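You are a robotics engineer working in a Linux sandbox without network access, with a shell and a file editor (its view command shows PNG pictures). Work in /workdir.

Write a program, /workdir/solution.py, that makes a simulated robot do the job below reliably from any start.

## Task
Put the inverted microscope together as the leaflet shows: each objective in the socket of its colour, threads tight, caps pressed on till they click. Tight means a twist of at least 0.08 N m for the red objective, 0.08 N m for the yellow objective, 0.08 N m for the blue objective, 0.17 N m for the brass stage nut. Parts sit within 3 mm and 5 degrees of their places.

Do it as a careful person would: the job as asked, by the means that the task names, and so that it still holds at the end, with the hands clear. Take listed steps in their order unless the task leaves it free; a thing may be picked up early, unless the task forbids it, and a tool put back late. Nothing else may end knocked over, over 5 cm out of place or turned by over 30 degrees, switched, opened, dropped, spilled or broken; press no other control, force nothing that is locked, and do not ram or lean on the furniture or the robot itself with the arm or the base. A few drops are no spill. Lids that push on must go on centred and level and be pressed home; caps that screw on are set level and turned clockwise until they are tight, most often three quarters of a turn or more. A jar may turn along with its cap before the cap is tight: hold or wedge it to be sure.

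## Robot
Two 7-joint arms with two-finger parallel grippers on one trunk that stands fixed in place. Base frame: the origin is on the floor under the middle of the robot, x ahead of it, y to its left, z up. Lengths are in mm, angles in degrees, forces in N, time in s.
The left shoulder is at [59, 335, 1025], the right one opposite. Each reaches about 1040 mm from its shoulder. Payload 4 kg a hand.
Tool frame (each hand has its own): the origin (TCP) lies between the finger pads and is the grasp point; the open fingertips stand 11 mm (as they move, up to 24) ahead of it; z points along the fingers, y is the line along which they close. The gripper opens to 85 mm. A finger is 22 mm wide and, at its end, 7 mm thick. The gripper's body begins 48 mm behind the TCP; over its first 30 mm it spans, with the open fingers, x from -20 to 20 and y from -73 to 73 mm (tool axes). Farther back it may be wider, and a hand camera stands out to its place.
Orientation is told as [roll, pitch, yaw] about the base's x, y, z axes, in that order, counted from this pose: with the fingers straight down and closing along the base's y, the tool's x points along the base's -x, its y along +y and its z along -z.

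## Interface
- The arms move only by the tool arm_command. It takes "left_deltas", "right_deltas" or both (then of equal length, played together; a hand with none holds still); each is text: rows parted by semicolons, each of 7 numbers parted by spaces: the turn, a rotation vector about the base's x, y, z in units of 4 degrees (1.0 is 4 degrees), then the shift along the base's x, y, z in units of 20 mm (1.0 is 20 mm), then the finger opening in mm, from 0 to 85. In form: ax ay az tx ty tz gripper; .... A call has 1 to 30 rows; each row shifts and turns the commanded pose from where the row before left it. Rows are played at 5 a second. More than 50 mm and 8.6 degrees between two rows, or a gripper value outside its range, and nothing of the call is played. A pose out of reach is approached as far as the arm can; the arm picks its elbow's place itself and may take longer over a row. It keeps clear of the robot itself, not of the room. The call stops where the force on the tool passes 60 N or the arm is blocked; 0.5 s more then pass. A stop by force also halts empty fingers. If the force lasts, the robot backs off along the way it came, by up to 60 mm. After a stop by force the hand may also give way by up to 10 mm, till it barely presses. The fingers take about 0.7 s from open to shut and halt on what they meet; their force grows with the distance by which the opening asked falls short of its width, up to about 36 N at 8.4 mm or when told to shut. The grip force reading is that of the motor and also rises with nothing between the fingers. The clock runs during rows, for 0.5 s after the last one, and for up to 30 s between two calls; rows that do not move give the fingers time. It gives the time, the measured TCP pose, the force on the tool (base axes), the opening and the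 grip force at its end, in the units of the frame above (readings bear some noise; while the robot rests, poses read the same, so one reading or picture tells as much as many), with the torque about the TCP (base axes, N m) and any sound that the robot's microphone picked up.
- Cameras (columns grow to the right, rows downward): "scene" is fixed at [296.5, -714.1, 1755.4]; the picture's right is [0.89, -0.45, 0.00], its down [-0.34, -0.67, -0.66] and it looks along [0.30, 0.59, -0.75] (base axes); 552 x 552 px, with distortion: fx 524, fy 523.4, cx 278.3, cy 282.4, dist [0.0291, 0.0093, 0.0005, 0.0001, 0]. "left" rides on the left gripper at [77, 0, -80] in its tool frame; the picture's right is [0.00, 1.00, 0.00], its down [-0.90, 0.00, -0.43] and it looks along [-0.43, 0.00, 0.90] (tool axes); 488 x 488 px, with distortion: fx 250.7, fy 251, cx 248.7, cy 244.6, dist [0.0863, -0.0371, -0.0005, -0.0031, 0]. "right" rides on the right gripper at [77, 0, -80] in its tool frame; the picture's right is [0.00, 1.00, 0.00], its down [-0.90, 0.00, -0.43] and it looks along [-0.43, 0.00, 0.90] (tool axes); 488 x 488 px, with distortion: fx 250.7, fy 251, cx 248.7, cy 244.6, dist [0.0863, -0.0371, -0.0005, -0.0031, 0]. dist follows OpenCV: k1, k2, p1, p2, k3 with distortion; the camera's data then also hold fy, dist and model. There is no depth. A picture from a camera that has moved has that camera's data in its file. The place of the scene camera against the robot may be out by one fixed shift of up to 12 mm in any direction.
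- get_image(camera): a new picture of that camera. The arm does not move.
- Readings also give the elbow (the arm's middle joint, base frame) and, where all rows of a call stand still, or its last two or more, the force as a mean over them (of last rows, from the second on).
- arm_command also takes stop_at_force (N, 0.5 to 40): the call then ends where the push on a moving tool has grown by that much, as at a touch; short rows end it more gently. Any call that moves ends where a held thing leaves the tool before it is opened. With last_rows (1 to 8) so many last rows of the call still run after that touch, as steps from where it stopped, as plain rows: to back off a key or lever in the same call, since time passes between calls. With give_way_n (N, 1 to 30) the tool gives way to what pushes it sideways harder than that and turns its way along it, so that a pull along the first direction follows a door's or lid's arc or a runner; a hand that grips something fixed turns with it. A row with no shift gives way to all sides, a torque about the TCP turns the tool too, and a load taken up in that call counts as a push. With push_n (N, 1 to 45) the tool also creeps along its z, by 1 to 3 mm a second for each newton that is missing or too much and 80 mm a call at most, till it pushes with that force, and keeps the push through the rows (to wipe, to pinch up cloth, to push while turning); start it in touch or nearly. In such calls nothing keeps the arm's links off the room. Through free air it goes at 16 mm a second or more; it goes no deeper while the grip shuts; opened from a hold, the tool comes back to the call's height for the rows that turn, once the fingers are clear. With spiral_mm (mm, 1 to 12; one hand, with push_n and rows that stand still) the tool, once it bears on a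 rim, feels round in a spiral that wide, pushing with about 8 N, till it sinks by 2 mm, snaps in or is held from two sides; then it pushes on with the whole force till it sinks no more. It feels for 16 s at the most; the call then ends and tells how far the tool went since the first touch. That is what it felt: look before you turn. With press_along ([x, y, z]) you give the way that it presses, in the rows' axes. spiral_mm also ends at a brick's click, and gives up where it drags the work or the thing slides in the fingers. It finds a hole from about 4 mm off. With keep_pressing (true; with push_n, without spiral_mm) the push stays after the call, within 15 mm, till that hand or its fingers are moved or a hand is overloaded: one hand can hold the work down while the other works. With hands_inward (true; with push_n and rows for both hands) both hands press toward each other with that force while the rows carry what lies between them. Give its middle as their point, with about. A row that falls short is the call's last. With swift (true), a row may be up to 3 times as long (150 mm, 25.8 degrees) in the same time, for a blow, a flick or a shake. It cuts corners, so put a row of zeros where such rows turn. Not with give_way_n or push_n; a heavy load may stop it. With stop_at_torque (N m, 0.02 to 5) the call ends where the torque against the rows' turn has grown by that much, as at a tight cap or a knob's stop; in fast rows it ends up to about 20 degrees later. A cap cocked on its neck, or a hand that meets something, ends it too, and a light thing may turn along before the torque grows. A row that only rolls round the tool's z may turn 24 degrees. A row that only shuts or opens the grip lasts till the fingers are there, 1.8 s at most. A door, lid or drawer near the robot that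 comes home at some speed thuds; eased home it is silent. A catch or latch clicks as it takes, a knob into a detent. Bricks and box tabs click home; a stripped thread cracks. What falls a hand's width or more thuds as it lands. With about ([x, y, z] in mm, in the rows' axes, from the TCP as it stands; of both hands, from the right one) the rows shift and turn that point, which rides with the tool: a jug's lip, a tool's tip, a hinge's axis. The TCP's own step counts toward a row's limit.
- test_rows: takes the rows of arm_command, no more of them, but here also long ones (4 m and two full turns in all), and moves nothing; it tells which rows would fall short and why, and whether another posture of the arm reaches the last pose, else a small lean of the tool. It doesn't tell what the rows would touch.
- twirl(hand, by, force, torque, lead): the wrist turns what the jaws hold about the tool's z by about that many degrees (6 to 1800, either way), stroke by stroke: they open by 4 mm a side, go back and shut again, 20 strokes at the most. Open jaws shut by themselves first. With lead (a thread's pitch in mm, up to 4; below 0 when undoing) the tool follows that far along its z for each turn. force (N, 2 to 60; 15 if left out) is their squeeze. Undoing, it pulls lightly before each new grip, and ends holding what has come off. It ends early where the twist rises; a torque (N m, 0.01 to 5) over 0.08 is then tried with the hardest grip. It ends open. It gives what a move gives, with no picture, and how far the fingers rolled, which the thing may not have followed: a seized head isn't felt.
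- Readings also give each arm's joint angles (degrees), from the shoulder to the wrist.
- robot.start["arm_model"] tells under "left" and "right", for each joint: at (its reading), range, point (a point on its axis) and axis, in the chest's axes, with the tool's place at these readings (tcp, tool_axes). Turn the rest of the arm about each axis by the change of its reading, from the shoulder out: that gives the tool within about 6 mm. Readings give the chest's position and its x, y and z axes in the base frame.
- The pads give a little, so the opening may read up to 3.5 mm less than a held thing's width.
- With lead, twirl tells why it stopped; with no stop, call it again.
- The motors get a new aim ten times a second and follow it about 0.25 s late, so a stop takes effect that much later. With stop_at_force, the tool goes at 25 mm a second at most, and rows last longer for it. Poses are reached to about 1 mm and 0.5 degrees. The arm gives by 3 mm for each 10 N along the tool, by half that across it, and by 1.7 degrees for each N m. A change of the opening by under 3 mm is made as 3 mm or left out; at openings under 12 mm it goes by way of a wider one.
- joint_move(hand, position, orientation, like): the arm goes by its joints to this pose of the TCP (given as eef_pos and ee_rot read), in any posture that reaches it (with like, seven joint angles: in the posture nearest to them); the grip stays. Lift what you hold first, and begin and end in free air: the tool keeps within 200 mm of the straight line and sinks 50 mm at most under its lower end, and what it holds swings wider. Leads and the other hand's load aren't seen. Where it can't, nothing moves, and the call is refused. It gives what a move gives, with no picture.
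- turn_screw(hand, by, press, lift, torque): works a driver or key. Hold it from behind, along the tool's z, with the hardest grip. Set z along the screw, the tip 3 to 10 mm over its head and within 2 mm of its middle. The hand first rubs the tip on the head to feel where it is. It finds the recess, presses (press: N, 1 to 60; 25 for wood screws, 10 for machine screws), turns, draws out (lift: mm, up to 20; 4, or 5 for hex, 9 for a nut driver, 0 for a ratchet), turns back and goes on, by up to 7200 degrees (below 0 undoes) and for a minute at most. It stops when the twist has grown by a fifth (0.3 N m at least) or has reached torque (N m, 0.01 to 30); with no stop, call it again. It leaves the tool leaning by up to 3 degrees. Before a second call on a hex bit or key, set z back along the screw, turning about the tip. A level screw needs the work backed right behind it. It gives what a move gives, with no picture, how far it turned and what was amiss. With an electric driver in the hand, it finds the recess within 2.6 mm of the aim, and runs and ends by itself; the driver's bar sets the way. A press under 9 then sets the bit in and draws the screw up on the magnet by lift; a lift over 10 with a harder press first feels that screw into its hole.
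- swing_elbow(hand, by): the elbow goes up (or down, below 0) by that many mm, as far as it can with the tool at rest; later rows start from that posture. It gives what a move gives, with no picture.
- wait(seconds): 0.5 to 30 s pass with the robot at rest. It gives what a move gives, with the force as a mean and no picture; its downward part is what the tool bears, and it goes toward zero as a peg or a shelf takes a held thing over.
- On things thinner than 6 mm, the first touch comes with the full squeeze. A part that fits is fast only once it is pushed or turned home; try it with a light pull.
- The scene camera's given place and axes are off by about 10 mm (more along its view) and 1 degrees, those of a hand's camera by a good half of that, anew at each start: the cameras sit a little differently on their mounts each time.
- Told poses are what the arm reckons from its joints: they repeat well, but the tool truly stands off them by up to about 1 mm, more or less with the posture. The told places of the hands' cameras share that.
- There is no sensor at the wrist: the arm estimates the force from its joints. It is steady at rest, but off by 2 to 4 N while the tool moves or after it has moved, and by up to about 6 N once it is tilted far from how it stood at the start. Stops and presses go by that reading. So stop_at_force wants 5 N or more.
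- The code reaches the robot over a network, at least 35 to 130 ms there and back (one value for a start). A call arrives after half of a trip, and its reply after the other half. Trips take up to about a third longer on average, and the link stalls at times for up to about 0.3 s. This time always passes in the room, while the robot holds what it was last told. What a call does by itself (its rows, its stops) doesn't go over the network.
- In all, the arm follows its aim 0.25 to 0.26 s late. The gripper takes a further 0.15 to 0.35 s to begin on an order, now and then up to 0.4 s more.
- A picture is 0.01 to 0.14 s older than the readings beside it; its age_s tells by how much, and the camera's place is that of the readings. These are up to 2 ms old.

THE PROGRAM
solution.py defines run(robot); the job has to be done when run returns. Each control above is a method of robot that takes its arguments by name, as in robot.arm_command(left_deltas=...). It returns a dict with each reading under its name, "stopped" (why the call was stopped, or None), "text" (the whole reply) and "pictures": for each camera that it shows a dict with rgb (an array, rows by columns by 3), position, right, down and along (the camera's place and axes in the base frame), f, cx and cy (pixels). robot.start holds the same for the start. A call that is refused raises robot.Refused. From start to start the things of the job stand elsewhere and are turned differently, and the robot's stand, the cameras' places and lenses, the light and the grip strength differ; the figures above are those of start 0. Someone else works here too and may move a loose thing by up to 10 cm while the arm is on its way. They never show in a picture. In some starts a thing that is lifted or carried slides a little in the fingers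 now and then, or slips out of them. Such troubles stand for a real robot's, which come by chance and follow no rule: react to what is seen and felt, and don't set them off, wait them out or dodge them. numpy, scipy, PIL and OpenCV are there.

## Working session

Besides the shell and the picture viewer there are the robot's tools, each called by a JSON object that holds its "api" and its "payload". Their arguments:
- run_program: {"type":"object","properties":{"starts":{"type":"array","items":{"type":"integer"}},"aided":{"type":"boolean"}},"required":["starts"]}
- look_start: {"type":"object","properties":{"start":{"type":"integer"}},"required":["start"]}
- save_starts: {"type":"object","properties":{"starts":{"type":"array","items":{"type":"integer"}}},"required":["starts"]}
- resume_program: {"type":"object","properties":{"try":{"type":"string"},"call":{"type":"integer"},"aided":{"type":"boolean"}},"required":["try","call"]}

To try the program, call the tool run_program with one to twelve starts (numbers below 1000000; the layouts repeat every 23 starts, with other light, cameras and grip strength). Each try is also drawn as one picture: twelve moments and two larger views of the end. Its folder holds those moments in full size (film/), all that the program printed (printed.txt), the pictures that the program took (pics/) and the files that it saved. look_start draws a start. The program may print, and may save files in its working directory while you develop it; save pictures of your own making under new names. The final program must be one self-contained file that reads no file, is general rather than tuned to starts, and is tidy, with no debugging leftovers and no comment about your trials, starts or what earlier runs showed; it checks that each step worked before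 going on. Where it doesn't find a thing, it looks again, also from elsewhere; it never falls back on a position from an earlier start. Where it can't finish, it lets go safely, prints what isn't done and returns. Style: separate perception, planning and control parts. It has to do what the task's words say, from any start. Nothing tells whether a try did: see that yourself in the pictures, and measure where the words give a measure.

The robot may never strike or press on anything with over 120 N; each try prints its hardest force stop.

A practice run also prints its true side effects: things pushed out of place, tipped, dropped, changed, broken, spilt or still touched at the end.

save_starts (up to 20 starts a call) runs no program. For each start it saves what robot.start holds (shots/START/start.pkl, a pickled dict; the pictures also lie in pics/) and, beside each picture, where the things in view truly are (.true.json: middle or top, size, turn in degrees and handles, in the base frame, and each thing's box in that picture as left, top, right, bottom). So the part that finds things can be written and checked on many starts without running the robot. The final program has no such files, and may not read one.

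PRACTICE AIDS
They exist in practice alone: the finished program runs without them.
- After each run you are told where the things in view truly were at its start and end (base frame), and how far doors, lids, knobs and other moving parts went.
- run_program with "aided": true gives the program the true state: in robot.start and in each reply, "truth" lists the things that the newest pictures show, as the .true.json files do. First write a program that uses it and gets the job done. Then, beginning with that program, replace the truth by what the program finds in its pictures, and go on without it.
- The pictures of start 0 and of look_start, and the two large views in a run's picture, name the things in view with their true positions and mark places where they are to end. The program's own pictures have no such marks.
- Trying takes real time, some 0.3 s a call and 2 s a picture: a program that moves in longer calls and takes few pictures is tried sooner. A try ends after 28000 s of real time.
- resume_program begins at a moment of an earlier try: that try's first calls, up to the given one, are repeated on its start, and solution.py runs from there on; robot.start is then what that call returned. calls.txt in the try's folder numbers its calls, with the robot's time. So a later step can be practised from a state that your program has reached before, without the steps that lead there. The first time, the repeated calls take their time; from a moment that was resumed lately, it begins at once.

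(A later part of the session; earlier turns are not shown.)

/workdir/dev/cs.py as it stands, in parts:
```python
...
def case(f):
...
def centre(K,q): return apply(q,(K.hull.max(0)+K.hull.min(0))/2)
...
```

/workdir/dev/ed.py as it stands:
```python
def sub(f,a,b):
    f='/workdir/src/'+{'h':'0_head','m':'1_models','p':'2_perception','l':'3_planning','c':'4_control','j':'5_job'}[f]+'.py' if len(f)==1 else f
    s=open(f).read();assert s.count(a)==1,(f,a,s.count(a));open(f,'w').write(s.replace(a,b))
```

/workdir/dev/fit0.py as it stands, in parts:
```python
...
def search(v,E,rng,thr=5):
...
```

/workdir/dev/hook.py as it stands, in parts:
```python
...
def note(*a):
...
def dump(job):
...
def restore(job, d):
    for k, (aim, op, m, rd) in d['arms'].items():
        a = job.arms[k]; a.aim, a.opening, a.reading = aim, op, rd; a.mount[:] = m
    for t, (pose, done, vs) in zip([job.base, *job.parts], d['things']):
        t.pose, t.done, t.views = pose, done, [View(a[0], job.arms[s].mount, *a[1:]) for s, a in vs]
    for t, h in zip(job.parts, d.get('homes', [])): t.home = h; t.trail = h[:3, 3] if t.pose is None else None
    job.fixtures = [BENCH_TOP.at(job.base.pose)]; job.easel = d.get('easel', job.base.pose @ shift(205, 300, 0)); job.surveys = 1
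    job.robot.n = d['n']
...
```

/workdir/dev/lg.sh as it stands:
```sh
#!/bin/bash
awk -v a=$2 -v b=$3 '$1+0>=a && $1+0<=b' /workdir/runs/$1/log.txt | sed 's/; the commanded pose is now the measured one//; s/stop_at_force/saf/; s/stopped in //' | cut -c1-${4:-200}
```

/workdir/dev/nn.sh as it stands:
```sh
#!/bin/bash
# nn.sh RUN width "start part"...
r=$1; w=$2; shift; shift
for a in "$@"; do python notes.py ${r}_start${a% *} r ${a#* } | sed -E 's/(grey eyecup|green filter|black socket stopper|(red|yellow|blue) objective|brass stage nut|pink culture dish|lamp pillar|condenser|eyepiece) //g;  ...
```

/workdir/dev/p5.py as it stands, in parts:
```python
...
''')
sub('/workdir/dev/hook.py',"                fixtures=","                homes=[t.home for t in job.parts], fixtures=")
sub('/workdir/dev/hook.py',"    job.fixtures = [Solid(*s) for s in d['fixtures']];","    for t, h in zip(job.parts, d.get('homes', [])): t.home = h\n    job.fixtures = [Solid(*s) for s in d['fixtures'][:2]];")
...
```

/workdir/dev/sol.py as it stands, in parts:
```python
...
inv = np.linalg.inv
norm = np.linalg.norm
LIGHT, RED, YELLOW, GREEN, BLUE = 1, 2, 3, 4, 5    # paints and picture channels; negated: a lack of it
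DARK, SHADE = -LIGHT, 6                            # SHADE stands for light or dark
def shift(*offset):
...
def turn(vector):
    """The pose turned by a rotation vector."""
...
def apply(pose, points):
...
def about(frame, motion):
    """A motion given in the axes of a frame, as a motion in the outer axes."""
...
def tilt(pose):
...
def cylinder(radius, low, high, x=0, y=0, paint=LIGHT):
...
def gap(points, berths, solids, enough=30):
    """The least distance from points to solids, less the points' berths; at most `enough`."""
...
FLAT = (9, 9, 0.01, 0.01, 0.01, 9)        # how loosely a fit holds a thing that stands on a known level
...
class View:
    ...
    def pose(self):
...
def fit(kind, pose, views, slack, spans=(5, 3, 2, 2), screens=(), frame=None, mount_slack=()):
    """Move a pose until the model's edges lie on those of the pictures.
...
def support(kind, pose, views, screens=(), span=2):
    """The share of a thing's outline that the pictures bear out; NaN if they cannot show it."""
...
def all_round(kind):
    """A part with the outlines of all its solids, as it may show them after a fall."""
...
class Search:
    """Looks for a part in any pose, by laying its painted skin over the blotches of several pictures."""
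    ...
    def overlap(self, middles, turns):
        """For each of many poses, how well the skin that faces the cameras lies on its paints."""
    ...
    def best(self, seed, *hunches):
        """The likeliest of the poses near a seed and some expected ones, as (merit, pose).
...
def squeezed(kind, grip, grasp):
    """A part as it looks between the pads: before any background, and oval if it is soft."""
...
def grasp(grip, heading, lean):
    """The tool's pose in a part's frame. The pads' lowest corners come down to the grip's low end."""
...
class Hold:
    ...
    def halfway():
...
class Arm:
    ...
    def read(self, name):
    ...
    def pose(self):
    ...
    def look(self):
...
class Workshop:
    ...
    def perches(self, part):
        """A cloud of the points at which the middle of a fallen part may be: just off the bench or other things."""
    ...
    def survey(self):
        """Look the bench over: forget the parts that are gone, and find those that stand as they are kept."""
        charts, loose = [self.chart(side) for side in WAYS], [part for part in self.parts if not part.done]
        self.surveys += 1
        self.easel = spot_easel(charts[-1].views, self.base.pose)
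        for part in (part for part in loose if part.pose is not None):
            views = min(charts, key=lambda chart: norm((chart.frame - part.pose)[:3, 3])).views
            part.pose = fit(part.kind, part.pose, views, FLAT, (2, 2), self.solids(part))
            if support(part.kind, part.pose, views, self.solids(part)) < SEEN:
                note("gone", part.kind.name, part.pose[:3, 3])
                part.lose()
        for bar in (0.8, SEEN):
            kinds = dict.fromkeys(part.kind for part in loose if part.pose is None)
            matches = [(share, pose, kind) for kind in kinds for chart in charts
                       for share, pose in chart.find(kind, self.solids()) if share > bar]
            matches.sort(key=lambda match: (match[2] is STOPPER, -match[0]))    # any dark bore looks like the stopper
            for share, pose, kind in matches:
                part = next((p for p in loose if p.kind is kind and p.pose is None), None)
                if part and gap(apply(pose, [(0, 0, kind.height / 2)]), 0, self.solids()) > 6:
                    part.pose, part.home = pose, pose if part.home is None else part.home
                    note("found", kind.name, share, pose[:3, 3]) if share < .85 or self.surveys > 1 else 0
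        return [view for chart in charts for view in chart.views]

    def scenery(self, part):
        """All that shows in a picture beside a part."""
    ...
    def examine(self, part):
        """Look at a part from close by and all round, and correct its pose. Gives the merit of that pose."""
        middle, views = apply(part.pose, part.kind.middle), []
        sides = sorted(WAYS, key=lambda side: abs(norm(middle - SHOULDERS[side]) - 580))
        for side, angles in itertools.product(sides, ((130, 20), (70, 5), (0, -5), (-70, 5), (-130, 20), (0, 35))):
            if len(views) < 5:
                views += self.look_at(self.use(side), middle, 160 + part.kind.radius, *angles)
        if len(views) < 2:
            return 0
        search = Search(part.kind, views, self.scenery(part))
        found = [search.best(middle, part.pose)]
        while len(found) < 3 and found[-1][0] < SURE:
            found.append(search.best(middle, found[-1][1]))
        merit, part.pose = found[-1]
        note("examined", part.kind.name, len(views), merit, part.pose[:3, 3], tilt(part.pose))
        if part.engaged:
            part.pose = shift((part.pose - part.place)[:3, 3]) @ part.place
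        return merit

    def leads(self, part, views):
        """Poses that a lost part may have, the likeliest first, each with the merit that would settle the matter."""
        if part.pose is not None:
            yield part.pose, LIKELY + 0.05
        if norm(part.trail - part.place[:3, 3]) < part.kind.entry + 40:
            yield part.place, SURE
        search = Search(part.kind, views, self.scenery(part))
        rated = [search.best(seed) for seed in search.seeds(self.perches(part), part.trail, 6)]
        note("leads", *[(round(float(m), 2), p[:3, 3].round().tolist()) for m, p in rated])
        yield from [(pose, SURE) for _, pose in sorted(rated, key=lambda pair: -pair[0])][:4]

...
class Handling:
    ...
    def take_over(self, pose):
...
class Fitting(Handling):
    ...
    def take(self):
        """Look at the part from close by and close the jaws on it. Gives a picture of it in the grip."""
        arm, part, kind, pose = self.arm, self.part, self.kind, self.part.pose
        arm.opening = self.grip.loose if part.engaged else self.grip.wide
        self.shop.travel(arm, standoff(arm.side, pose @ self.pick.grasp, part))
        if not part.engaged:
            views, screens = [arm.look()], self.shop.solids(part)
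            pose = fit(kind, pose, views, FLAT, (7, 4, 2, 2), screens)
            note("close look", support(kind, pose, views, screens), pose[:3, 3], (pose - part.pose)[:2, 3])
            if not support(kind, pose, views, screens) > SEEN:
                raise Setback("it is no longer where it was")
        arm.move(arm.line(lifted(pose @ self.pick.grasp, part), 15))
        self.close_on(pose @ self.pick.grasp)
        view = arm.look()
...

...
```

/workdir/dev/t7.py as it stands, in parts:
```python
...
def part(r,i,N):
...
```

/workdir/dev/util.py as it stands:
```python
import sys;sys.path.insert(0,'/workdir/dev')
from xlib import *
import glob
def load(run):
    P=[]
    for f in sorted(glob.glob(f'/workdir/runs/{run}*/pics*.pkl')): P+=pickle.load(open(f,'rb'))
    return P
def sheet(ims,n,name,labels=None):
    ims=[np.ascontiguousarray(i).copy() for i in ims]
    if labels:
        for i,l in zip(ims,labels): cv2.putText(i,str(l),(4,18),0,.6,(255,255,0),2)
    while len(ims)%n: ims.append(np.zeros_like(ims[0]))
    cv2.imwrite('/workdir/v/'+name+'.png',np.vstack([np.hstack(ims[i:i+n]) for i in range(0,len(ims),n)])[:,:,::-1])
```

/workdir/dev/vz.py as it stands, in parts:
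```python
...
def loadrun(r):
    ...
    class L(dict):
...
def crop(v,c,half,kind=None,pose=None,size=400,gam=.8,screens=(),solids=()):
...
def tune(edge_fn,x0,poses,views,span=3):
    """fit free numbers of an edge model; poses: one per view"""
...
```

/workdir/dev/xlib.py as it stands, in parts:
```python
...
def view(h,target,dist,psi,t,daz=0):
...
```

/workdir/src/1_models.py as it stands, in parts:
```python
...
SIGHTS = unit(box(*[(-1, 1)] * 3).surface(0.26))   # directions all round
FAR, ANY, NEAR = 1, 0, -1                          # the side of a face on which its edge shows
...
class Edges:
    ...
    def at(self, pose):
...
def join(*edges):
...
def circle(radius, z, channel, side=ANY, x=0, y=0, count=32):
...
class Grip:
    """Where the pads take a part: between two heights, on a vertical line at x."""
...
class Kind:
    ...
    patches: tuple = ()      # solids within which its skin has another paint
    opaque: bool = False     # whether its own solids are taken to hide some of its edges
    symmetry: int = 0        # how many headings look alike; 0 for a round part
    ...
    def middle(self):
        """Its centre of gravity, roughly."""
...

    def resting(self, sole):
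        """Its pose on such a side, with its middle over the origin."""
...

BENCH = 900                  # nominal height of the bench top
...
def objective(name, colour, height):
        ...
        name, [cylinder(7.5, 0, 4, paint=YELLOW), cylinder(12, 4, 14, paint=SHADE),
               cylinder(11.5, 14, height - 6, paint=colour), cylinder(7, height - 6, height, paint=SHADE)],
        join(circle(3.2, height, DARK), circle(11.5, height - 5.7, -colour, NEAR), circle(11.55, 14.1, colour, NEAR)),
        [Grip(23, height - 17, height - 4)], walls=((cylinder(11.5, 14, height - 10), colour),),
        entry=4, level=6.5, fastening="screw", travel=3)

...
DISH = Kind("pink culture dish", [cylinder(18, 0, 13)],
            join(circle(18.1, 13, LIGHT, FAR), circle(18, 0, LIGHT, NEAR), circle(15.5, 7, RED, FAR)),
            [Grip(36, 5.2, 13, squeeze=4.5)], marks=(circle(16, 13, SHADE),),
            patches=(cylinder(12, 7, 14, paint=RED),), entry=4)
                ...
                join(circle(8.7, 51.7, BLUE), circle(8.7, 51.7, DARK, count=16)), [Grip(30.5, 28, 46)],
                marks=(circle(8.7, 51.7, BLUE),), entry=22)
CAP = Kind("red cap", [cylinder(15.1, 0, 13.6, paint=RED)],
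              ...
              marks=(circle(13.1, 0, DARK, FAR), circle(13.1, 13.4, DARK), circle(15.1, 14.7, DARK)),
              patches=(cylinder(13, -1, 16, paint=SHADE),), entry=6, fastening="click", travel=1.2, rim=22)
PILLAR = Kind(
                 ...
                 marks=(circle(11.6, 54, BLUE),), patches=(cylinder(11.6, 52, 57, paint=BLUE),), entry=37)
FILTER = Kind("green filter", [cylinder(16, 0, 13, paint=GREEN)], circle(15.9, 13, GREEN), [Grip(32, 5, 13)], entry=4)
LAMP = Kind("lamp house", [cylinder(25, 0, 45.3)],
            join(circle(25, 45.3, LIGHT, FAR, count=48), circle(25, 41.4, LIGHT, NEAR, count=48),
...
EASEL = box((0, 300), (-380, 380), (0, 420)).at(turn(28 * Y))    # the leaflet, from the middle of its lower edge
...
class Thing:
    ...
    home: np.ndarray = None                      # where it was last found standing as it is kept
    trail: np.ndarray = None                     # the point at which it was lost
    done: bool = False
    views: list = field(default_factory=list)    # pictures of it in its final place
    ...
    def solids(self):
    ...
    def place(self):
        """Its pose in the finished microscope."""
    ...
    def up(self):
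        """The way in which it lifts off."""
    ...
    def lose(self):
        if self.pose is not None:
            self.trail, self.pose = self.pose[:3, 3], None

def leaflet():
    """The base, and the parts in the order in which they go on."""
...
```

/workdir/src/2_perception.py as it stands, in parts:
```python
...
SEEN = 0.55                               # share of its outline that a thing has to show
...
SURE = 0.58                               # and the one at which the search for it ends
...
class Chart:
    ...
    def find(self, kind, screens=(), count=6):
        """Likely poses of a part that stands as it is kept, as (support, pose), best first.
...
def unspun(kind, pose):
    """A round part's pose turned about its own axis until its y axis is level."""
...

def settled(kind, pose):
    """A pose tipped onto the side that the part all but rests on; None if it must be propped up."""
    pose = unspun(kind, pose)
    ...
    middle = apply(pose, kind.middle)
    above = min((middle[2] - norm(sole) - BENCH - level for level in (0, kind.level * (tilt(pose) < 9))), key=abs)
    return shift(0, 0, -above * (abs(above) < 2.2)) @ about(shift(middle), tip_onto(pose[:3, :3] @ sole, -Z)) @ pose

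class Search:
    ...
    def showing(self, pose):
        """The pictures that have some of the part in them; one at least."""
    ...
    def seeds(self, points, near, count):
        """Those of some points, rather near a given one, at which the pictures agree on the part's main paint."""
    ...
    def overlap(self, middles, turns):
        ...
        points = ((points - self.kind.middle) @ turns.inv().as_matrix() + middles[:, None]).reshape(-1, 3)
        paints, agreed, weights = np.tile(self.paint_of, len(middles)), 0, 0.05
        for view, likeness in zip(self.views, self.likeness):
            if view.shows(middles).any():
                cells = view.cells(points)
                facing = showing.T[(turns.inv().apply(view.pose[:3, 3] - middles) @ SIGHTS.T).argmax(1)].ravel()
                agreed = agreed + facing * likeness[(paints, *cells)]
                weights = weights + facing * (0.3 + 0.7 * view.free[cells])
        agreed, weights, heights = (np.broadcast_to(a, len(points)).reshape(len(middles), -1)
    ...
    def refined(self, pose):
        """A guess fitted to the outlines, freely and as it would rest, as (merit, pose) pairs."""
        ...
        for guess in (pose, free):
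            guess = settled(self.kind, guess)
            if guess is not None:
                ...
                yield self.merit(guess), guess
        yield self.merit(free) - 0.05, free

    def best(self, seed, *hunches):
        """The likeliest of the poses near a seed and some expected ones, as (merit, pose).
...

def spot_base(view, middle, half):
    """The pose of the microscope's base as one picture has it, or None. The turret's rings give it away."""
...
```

```bash
cd /workdir/dev; ./lg.sh 024_start38 1341 1353 130 | cut -d' ' -f1,4-;  ./lg.sh 024_start38 1386 1389 130 | cut -d' ' -f1,4-; ./nn.sh 024 500 "38 10" "38 11" | sed 's/.*in hand//'; ./lg.sh 024_start38 537 543 130 | cut -d' ' -f1,4-; cat pv.py; python pv.py 024_start38:1343,1347,1387,542
```

```text
1341 6 {'saf': 8} [453.3,-364.2,926.4] [0.0,10.0,178.0] F [1.3,-0.9,0.7] T [-0.07,0.14,0.03] w 51.2 0.1 q [29,16,43,117,-
1342 1  [453.3,-364.2,926.6] [0.0,10.0,178.0] F [0.5,-0.2,0.9] T [-0.14,0.0,0.04] w 25.6 3.5 q [29,16,43,117,-19,42,23] {
1343
1344 5  [453.0,-364.4,950.7] [0.0,10.0,177.9] F [1.5,-1.0,-1.7] T [0.01,0.35,-0.02] w 25.3 2.6 q [31,13,45,114,-15,46,20]
1345 30  [458.2,-106.4,1128.9] [11.5,33.1,-164.1] F [1.2,-0.5,1.1] T [0.0,-0.1,0.09] w 25.3 3.2 q [57,2,11,99,30,58,-45] 
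1346 13  [461.4,36.1,1129.6] [26.2,42.8,-148.8] F [-0.2,0.3,-0.3] T [-0.07,-0.41,0.07] w 33.6 28.4 q [74,16,11,91,48,61,-
1347
1348 3  [474.6,33.8,1114.5] [26.2,42.9,-148.7] F [0.6,0.7,1.6] T [-0.18,-0.39,0.34] w 33.6 28.9 q [73,17,11,92,49,58,-64]
1349 2  [475.7,33.5,1112.1] [26.1,43.1,-149.1] F [-1.4,2.2,4.0] T [-0.05,-0.32,0.13] w 33.6 28.8 q [73,17,11,92,49,58,-65
1350 3  [475.7,33.9,1112.0] [26.2,43.1,-149.1] F [-1.6,0.7,4.0] T [0.02,-0.36,0.27] w 33.6 28.6 q [73,18,11,92,49,58,-65]
1351 3  [475.8,34.0,1112.1] [26.2,43.1,-149.1] F [-1.8,1.5,4.4] T [-0.05,-0.34,0.23] w 33.6 28.9 q [73,18,11,92,49,58,-65
1352 9 {'saf': 6} [475.7,34.0,1112.0] [26.2,43.3,-149.1] F [-1.2,0.6,2.4] T [-0.13,-0.4,0.05] w 33.6 28.3 q [73,18,11,92,
1353 2 {'push_n': 12,'spiral_mm': 4} [475.4,34.2,1111.4] [24.9,43.7,-150.6] F [-3.2,0.8,7.0] T [-0.03,-0.26,0.1] w 33.6 2
1386
1387 4 {'saf': 15} [479.8,26.4,1120.5] [25.6,43.3,-149.5] F [-0.2,4.8,-1.5] T [-0.04,-0.1,-0.09] w 33.6 28.4 q [67,16,6,9
1388 30  [405.6,-367.3,1116.5] [0.9,9.3,178.0] F [0.7,1.5,-0.4] T [-0.25,0.08,-0.06] w 33.6 29.2 q [37,-4,40,97,3,76,0] {
1389 13  [457.2,-371.7,945.4] [0.9,9.3,178.0] F [1.0,0.1,-0.2] T [-0.16,0.02,0.26] w 33.6 28.8 q [30,15,45,114,-16,46,21]
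 0.6 0.9 [0.0 0. -0.9] [0. -0.1 0.] | insert 2.2 [0.5 0.5] | ! 1177 {'the right went': [2.4, 0.5, 0.6]} | after spiral 0.9 [2.6 1.3] | inspect 1.0 [-0.0 0.8 -0.2] | TRUTH [-158 31 171] tilt 40 yaw -92 err [1. -0.3 -1.]
 0.8 0.9 [-0.2 0. -0.0] [-0. -0.8 -0.] | insert 1.1 [-0.0 0.0] | inspect 1.0 [-0.1 -0.1 -0.1] | TRUTH [-159 -31 171] tilt 40 yaw -106 err [1.8 -0. -0.9]
537 21  [618.6,350.6,972.7] [0.3,12.0,-174.6] F [0.1,-1.5,-1.2] T [0.38,-0.09,0.31] w 41.3 0.0 q [-7,29,-9,82,6,56,-8] 
538 12 {'saf': 8} [628.6,351.8,928.7] [0.2,12.0,-174.7] F [1.0,-1.7,0.1] T [0.17,0.02,0.24] w 41.3 0.1 q [-7,33,-8,85,7,5
539 1  [628.6,351.4,928.2] [0.0,11.8,-174.7] F [0.3,-1.4,-0.2] T [0.18,-0.02,0.08] w 24.8 29.0 q [-7,33,-8,84,7,50,-8] 
540 5  [628.3,352.0,952.8] [0.0,11.8,-174.7] F [-0.3,-1.4,-2.5] T [0.39,-0.15,-0.1] w 24.8 29.0 q [-7,31,-8,82,6,54,-8] 
541 23  [655.2,398.1,953.0] [-0.2,11.9,-114.7] F [-0.5,-1.2,-0.9] T [0.21,-0.09,0.17] w 13.1 0.1 q [3,39,9,67,4,67,-63] {
542
543 1  [655.2,398.3,953.0] [-0.2,11.9,-114.7] F [-0.5,-1.3,-0.8] T [0.22,-0.12,0.18] w 41.3 0.1 q [3,39,9,67,4,67,-63] 
# pv.py run:n,n run:n ...  whole pictures
from vz import *
ims=[];L=[]
for a in sys.argv[1:]:
    r,ns=a.split(':');P,S=pickle.load(open(f'/workdir/runs/{r}/all.pkl','rb'))
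    for n in ns.split(','):
        p=[p for p in P if p['n']>=int(n)][0];ims.append(cv2.resize((255*(p['rgb']/255.)**.8).astype('uint8'),(400,400),interpolation=cv2.INTER_AREA));L.append(r[9:]+':%d'%p['n'])
sheet(ims,min(4,len(ims)),'a',L)
```

View /workdir/v/a.png

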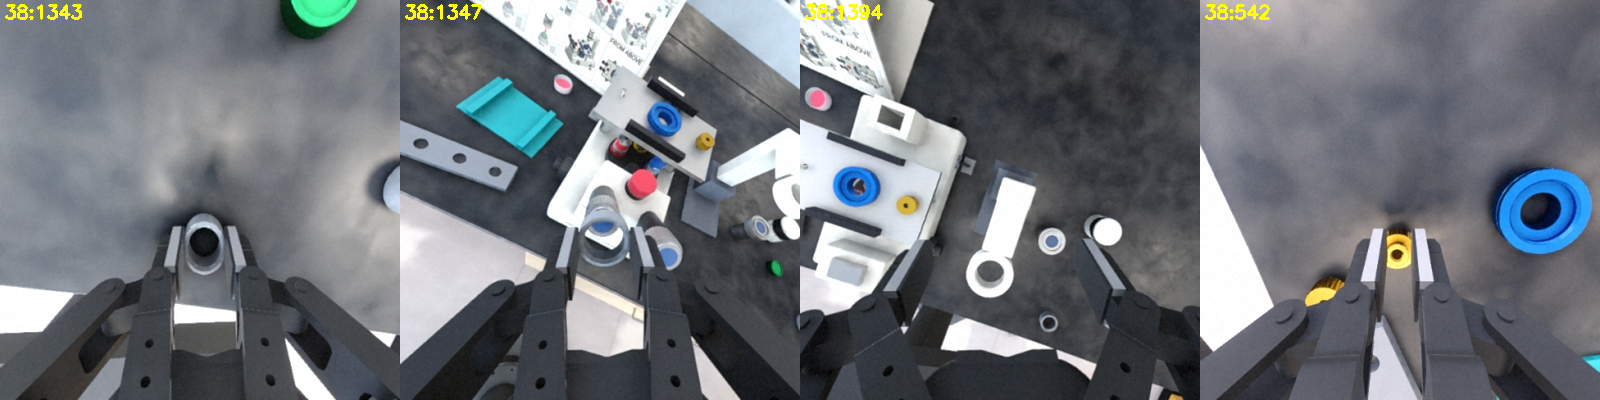

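```bash
cd /workdir/dev
cat > s4.py <<'E'
from vz import *
ims=[];L=[]
for r,tag in (('024_start38','13'),('022_start39','13'),('022_start26','14')):
    P,S,V=loadrun(r);ps=[p for p in P if p['tag'].split(' ')[0]==tag and p['cam']=='right' and p['state']['right_gripper_width']<36]
    ps=[p for p in ps if r[:3]!='024' or p['n']>1340][:2]
    for p in ps:
        v=V[p['n']];ims.append(crop(v,apply(v.tool,(0,0,20)),30,size=260));L.append(r[9:]+':%d'%p['n'])
        print(r,p['n'],[(t['tilt'],apply(inv(v.tool),t['centre']).round(1)) for t in p['truth'] or [] if 'eyecup' in t['name'] and norm(apply(inv(v.tool),t['centre']))<50])
    del P,S,V
sheet(ims,6,'a',L)
E
python s4.py
```

```text
024_start38 1343 [(0, array([-0.6, -0.3, 18.8]))]
024_start38 1347 [(39, array([-2.4, -0.5, 27. ]))]
022_start39 504 [(0, array([-2.3,  0.1, 19.8]))]
022_start39 508 [(40, array([-2.6,  0.6, 20.7]))]
022_start26 570 [(0, array([-1.1, -1.2, 19.2]))]
022_start26 574 [(40, array([-0.9, -0.7, 18.7]))]
```

View /workdir/v/a.png

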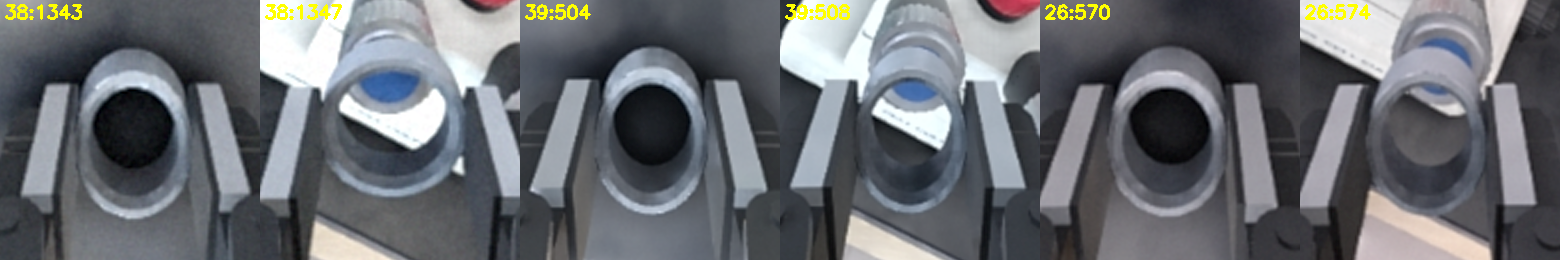

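```bash
cd /workdir/dev; cat > /tmp/e.py <<'E'
from ed import sub
sub('p','''def squeezed(kind, grip, grasp):
    """A part as it looks between the pads: before any background, and oval if it is soft."""
    across = grasp[:3, 1]
    squeeze = np.eye(4)
    squeeze[:3, :3] -= np.outer(across, across) * grip.give / grip.width
''','''def squeezed(kind, held, opening):
    """A part as it looks between the pads: before any background, and oval if it is soft."""
    across, grip, squeeze = held[1, :3], kind.grips[0], np.eye(4)
    squeeze[:3, :3] -= np.outer(across, across) * np.clip(grip.width - opening, 0, grip.give) / grip.width
''')
sub('p','self.mount, self.tool = mount, tool','self.mount, self.tool, self.opening = mount, tool, opening')
sub('p','''        return inv(view.tool) @ fit(kind, view.tool @ start, [view], slack, (3, 2, 2), frame=view.tool @ pads)
''','''        model = squeezed(kind, held, view.opening)
        return inv(view.tool) @ fit(model, view.tool @ start, [view], slack, (3, 2, 2), frame=view.tool @ pads)
''')
sub('p','support(kind, after.tool @ pose, [after], span=1)','support(squeezed(kind, held, after.opening), after.tool @ pose, [after], span=1)')
sub('j','''        self.in_hand = squeezed(part.kind, self.grip, pick.grasp)
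''','')
sub('j','''        view = arm.look()
        self.take_over(fit(self.in_hand, pose,''','''        view, model = arm.look(), squeezed(kind, inv(self.pick.grasp), arm.width)
        self.take_over(fit(model, pose,''')
sub('m','''        """The way in which it lifts off."""
        return self.pose[:3, 2] if self.engaged else Z
''','''        """The way in which it lifts off: along the axis of its place while it may be caught there."""
        offset = apply(self.pose, self.kind.middle) - apply(self.place, self.kind.middle)
        return self.place[:3, 2] if norm(offset) < self.kind.entry + 20 else Z
''')
E
PYTHONPATH=. python /tmp/e.py; ./mk.sh >/dev/null; cat > s5.py <<'E'
from vz import *
# close looks at a part in all runs
ims=[];L=[];i=int(sys.argv[1]);K=leaflet()[1][i].kind
for r in sys.argv[2:]:
    P,S,V=loadrun(r);pose=S[i]['things'][i+1][0]
    p=[p for p in P if p['tag'].split(' ')[0]==str(i) and abs(p['state'][p['cam']+'_gripper_width']-K.grips[0].wide)<2][0];v=V[p['n']]
    q=fit(K,pose,[v],FLAT,(7,4,2,2));ims.append(crop(v,apply(q,K.middle),K.radius*1.5,K,q,size=300,gam=1));L.append(r[9:]+' %.2f'%support(K,q,[v]));del P,S,V
sheet(ims,4,'a',L)
E
python s5.py 8 024_start38 022_start26 022_start28 022_start27; cp ../v/a.png ../v/b.png; cat > b2.py <<'E'
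from cs import *
# b2.py NVIEWS name... : overlay best fit on cached exam cases
ims=[];L=[];k=int(sys.argv[1])
for a in sys.argv[2:]:
    n,shop,p,V,t,d=case(a);K=p.kind
    s=Search(K,V,shop.scenery(p));mm,q=s.best(apply(p.pose,K.middle),p.pose)
    print(n,round(mm,2),'tilt',round(tilt(q)),t['tilt'],centre(K,q)-t['centre'],'overlap',s.overlap(apply(q,[K.middle]),Rotation.from_matrix([q[:3,:3]])))
    for j,v in enumerate((V[::2]+V[1::2])[:k]): ims.append(crop(v,t['centre'],norm(np.ptp(K.hull,axis=0))*.45,all_round(K),q,size=240,gam=.75,screens=s.known));L.append(n if j==0 else '')
sheet(ims,6,'a',L)
E
python b2.py 3 24.23:238 24.37:162 24.35:1327 24.23:190
```

```text
24.23:238 0.35 tilt 0 0 [-0.03 -1.36  0.4 ] overlap [0.01]
24.37:162 0.44 tilt 0 17 [-0.24 -0.57  0.89] overlap [0.09]
24.35:1327 0.48 tilt 0 0 [ 0.61  0.86 -0.15] overlap [-0.31]
24.23:190 0.59 tilt 92 92 [ 0.14 -1.98 -0.18] overlap [0.51]
```

View /workdir/v/b.png

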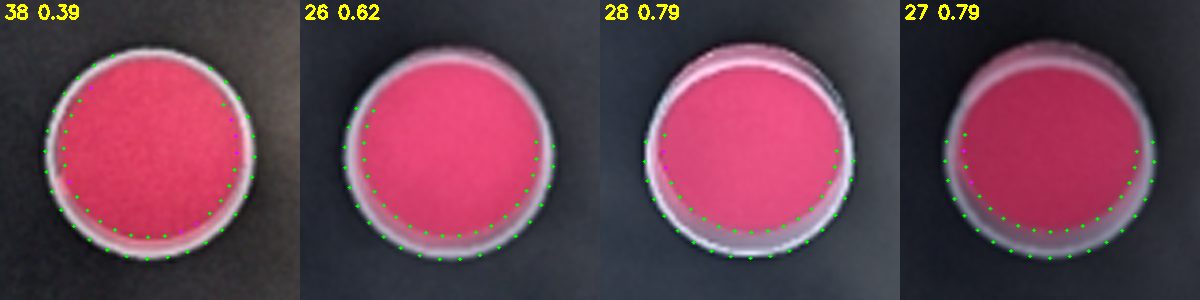

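View /workdir/v/a.png

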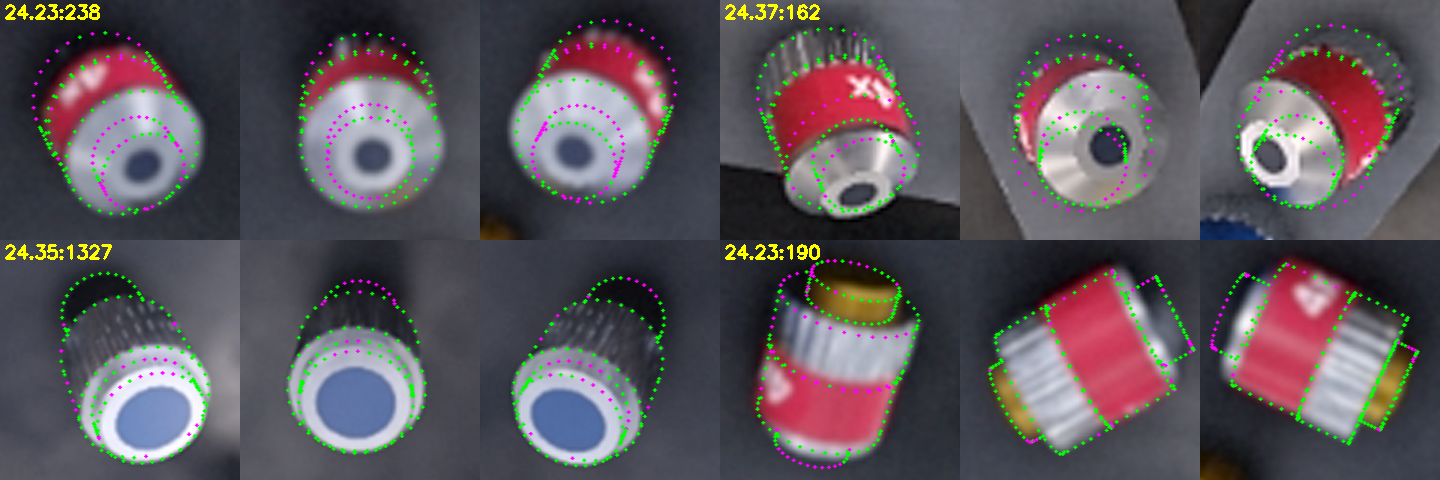

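```bash
cd /workdir/dev; cp -r ../src ../src_bak3; cat > /tmp/e.py <<'E'
from ed import sub
sub('m','''               cylinder(11.5, 14, height - 6, paint=colour), cylinder(7, height - 6, height, paint=SHADE)],''',
'''               cylinder(11.5, 14, height - 6, paint=colour), cylinder(11.5, height - 6, height - 4),
               cylinder(6, height - 1, height)],''')
sub('m','''        entry=4, level=6.5, fastening="screw", travel=3)''','''        marks=(circle(3.2, height, DARK),), entry=4, level=6.5, fastening="screw", travel=3)''')
sub('m','marks=(circle(8.7, 51.7, BLUE),), entry=22)','marks=(circle(8.7, 51.7, BLUE),), patches=(cylinder(8.7, 51, 52, paint=BLUE),), entry=22)')
sub('m','''    opaque: bool = False ''','''    two_faced: bool = False  # whether it looks all but the same either way up
    opaque: bool = False ''')
sub('m','''              patches=(cylinder(13, -1, 16, paint=SHADE),), entry=6, fastening="click", travel=1.2, rim=22)''',
'''              patches=(cylinder(13, -1, 16, paint=SHADE),), two_faced=True,
              entry=6, fastening="click", travel=1.2, rim=22)''')
sub('m','circle(15.9, 13, GREEN), [Grip(32, 5, 13)], entry=4)','circle(15.9, 13, GREEN), [Grip(32, 5, 13)],\n              two_faced=True, entry=4)')
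sub('m','''    trail: np.ndarray = None                     # the point at which it was lost
''','''    trail: np.ndarray = None                     # its last known pose, while it is lost
    examined: bool = False                       # whether its pose is known from a look all round
''')
sub('m','self.trail, self.pose = self.pose[:3, 3], None','self.trail, self.pose, self.examined = self.pose, None, False')
sub('p','''def settled(kind, pose):
    """A pose tipped onto the side that the part all but rests on; None if it must be propped up."""''','''def settled(kind, pose, solids):
    """A pose set onto the side and the ground that the part all but rests on; None if it must be propped up."""''')
sub('p','''    above = min((middle[2] - norm(sole) - BENCH - level for level in (0, kind.level * (tilt(pose) < 9))), key=abs)
    return shift(0, 0, -above * (abs(above) < 2.2)) @''','''    foot = middle - norm(sole) * Z
    above = min(gap(foot[None], 0, solids, foot[2] - BENCH), foot[2] - BENCH - kind.level * (tilt(pose) < 9), key=abs)
    return shift(0, 0, -above * (abs(above) < 3.3)) @''')
sub('p','''        paints, agreed, weights = np.tile(self.paint_of, len(middles)), 0, 0.05
''','''        paints, agreed, weights = np.tile(self.paint_of, len(middles)), 0, 0.05

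        def seen_from(directions):
            return showing.T[(turns.inv().apply(directions) @ SIGHTS.T).argmax(1)].ravel()

        lit = np.where(self.paints[paints] == LIGHT, 0.1 + 1.8 * seen_from(Z), 1)
''')
sub('p','''facing = showing.T[(turns.inv().apply(view.pose[:3, 3] - middles) @ SIGHTS.T).argmax(1)].ravel()''','facing = lit * seen_from(view.pose[:3, 3] - middles)')
sub('p','guess = settled(self.kind, guess)','guess = settled(self.kind, guess, self.known)')
sub('p','yield self.merit(free) - 0.05, free','yield self.merit(free) - (0.05 if guess is None else 0.12), free')
s=open('../src/2_perception.py').read();a=s.index('    def best(self, seed');b=s.index('def spot_base')
open('../src/2_perception.py','w').write(s[:a]+'''    def best(self, seed, like):
        """The likeliest pose near a seed, as (merit, pose). In doubt it lies the same way round as the pose `like`."""
        kind, habit = self.kind, 0.2 if self.kind.two_faced else 0.02
        guesses = shift(seed - apply(like, kind.middle)) @ like, *self.guesses(seed)
        one_way = max((pair for pose in guesses for pair in self.refined(pose)), key=lambda pair: pair[0])
        other_way = max(self.refined(kind.flipped(one_way[1])), key=lambda pair: pair[0])
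        merit, pose = max(one_way, other_way, key=lambda pair: pair[0] + habit * pair[1][:3, 2] @ like[:3, 2])
        return merit, unspun(kind, pose)


'''+s[b:])
sub('m','''    def resting(self, sole):''','''    def flipped(self, pose):
        """A pose turned end over end."""
        return pose @ about(shift(self.middle), turn(180 * Y))

    def resting(self, sole):''')
sub('j','''        found = [search.best(middle, part.pose)]
        while len(found) < 3 and found[-1][0] < SURE:
            found.append(search.best(middle, found[-1][1]))
        merit, part.pose = found[-1]
''','''        for _ in range(3):
            merit, part.pose = search.best(apply(part.pose, part.kind.middle), part.pose)
            if merit > SURE:
                break
        part.examined = True
''')
sub('j','if norm(part.trail - part.place[:3, 3]) < part.kind.entry + 40:','if norm((part.trail - part.place)[:3, 3]) < part.kind.entry + 40:')
sub('j','rated = [search.best(seed) for seed in search.seeds(self.perches(part), part.trail, 6)]','rated = [search.best(seed, part.trail) for seed in search.seeds(self.perches(part), part.trail[:3, 3], 6)]')
sub('j','chart.find(kind, self.solids()) if','chart.find(kind, [*self.solids(), EASEL.at(self.easel)]) if')
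sub('j','''            pose = fit(kind, pose, views, FLAT, (7, 4, 2, 2), screens)
            note("close look", support(kind, pose, views, screens), pose[:3, 3], (pose - part.pose)[:2, 3])
            if not support(kind, pose, views, screens) > SEEN:
''','''            seen = fit(kind, pose, views, FLAT, (7, 4, 2, 2), screens)
            note("close look", support(kind, seen, views, screens), seen[:3, 3], (seen - part.pose)[:2, 3])
            if support(kind, seen, views, screens) > SEEN:
                pose = seen
            elif not part.examined:
''')
sub('/workdir/dev/hook.py','t.trail = h[:3, 3] if','t.trail = h if')
E
PYTHONPATH=. python /tmp/e.py; ./mk.sh > /dev/null
cat > s6.py <<'E'
from vz import *
i=8;K=DISH;Q=[];W=[]
for r in ['024_start38']+['022_start%d'%s for s in (26,27,28,30,32,33,39)]:
    P,S,V=loadrun(r);pose=S[i]['things'][i+1][0]
    p=[p for p in P if p['tag'].split(' ')[0]==str(i) and abs(p['state'][p['cam']+'_gripper_width']-K.grips[0].wide)<2][0];v=V[p['n']]
    Q.append(fit(K,pose,[v],FLAT,(7,4,2,2)));W.append(v);del P,S,V
pickle.dump((Q,[(v.p,v.mount) for v in W]),open('dish.pkl','wb'))
rim=replace(K,edges=join(circle(18.1,13,LIGHT,FAR),circle(18,0,LIGHT,NEAR)));Q=[fit(rim,q,[v],FLAT) for q,v in zip(Q,W)]
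tune(lambda r:circle(r,13,LIGHT,FAR),[18.1],Q,W);tune(lambda r,z:circle(r,z,RED,FAR),[15.5,7],Q,W);tune(lambda r:circle(r,13,RED,NEAR),[16],Q,W);tune(lambda r:circle(r,13,DARK),[16],Q,W)
for e in (K.edges,join(rim.edges,circle(16.2,13,RED,NEAR)),join(rim.edges,circle(16.2,13,RED,NEAR),circle(16,7,RED,FAR))):
    k=replace(K,edges=e);print(np.array([support(k,fit(k,q,[v],FLAT),[v]) for q,v in zip(Q,W)]))
E
python s6.py
```

```text
tune [18.12] 162 0.07
tune [16.86  3.6 ] 156 0.22
tune [16.57] 7 0.08
tune [16.34] 252 0.25
[0.39 0.66 0.83 0.79 0.83 0.68 0.76 0.79]
[1. 1. 1. 1. 1. 1. 1. 1.]
[0.82 1.   0.96 0.89 1.   0.96 0.96 0.92]
```

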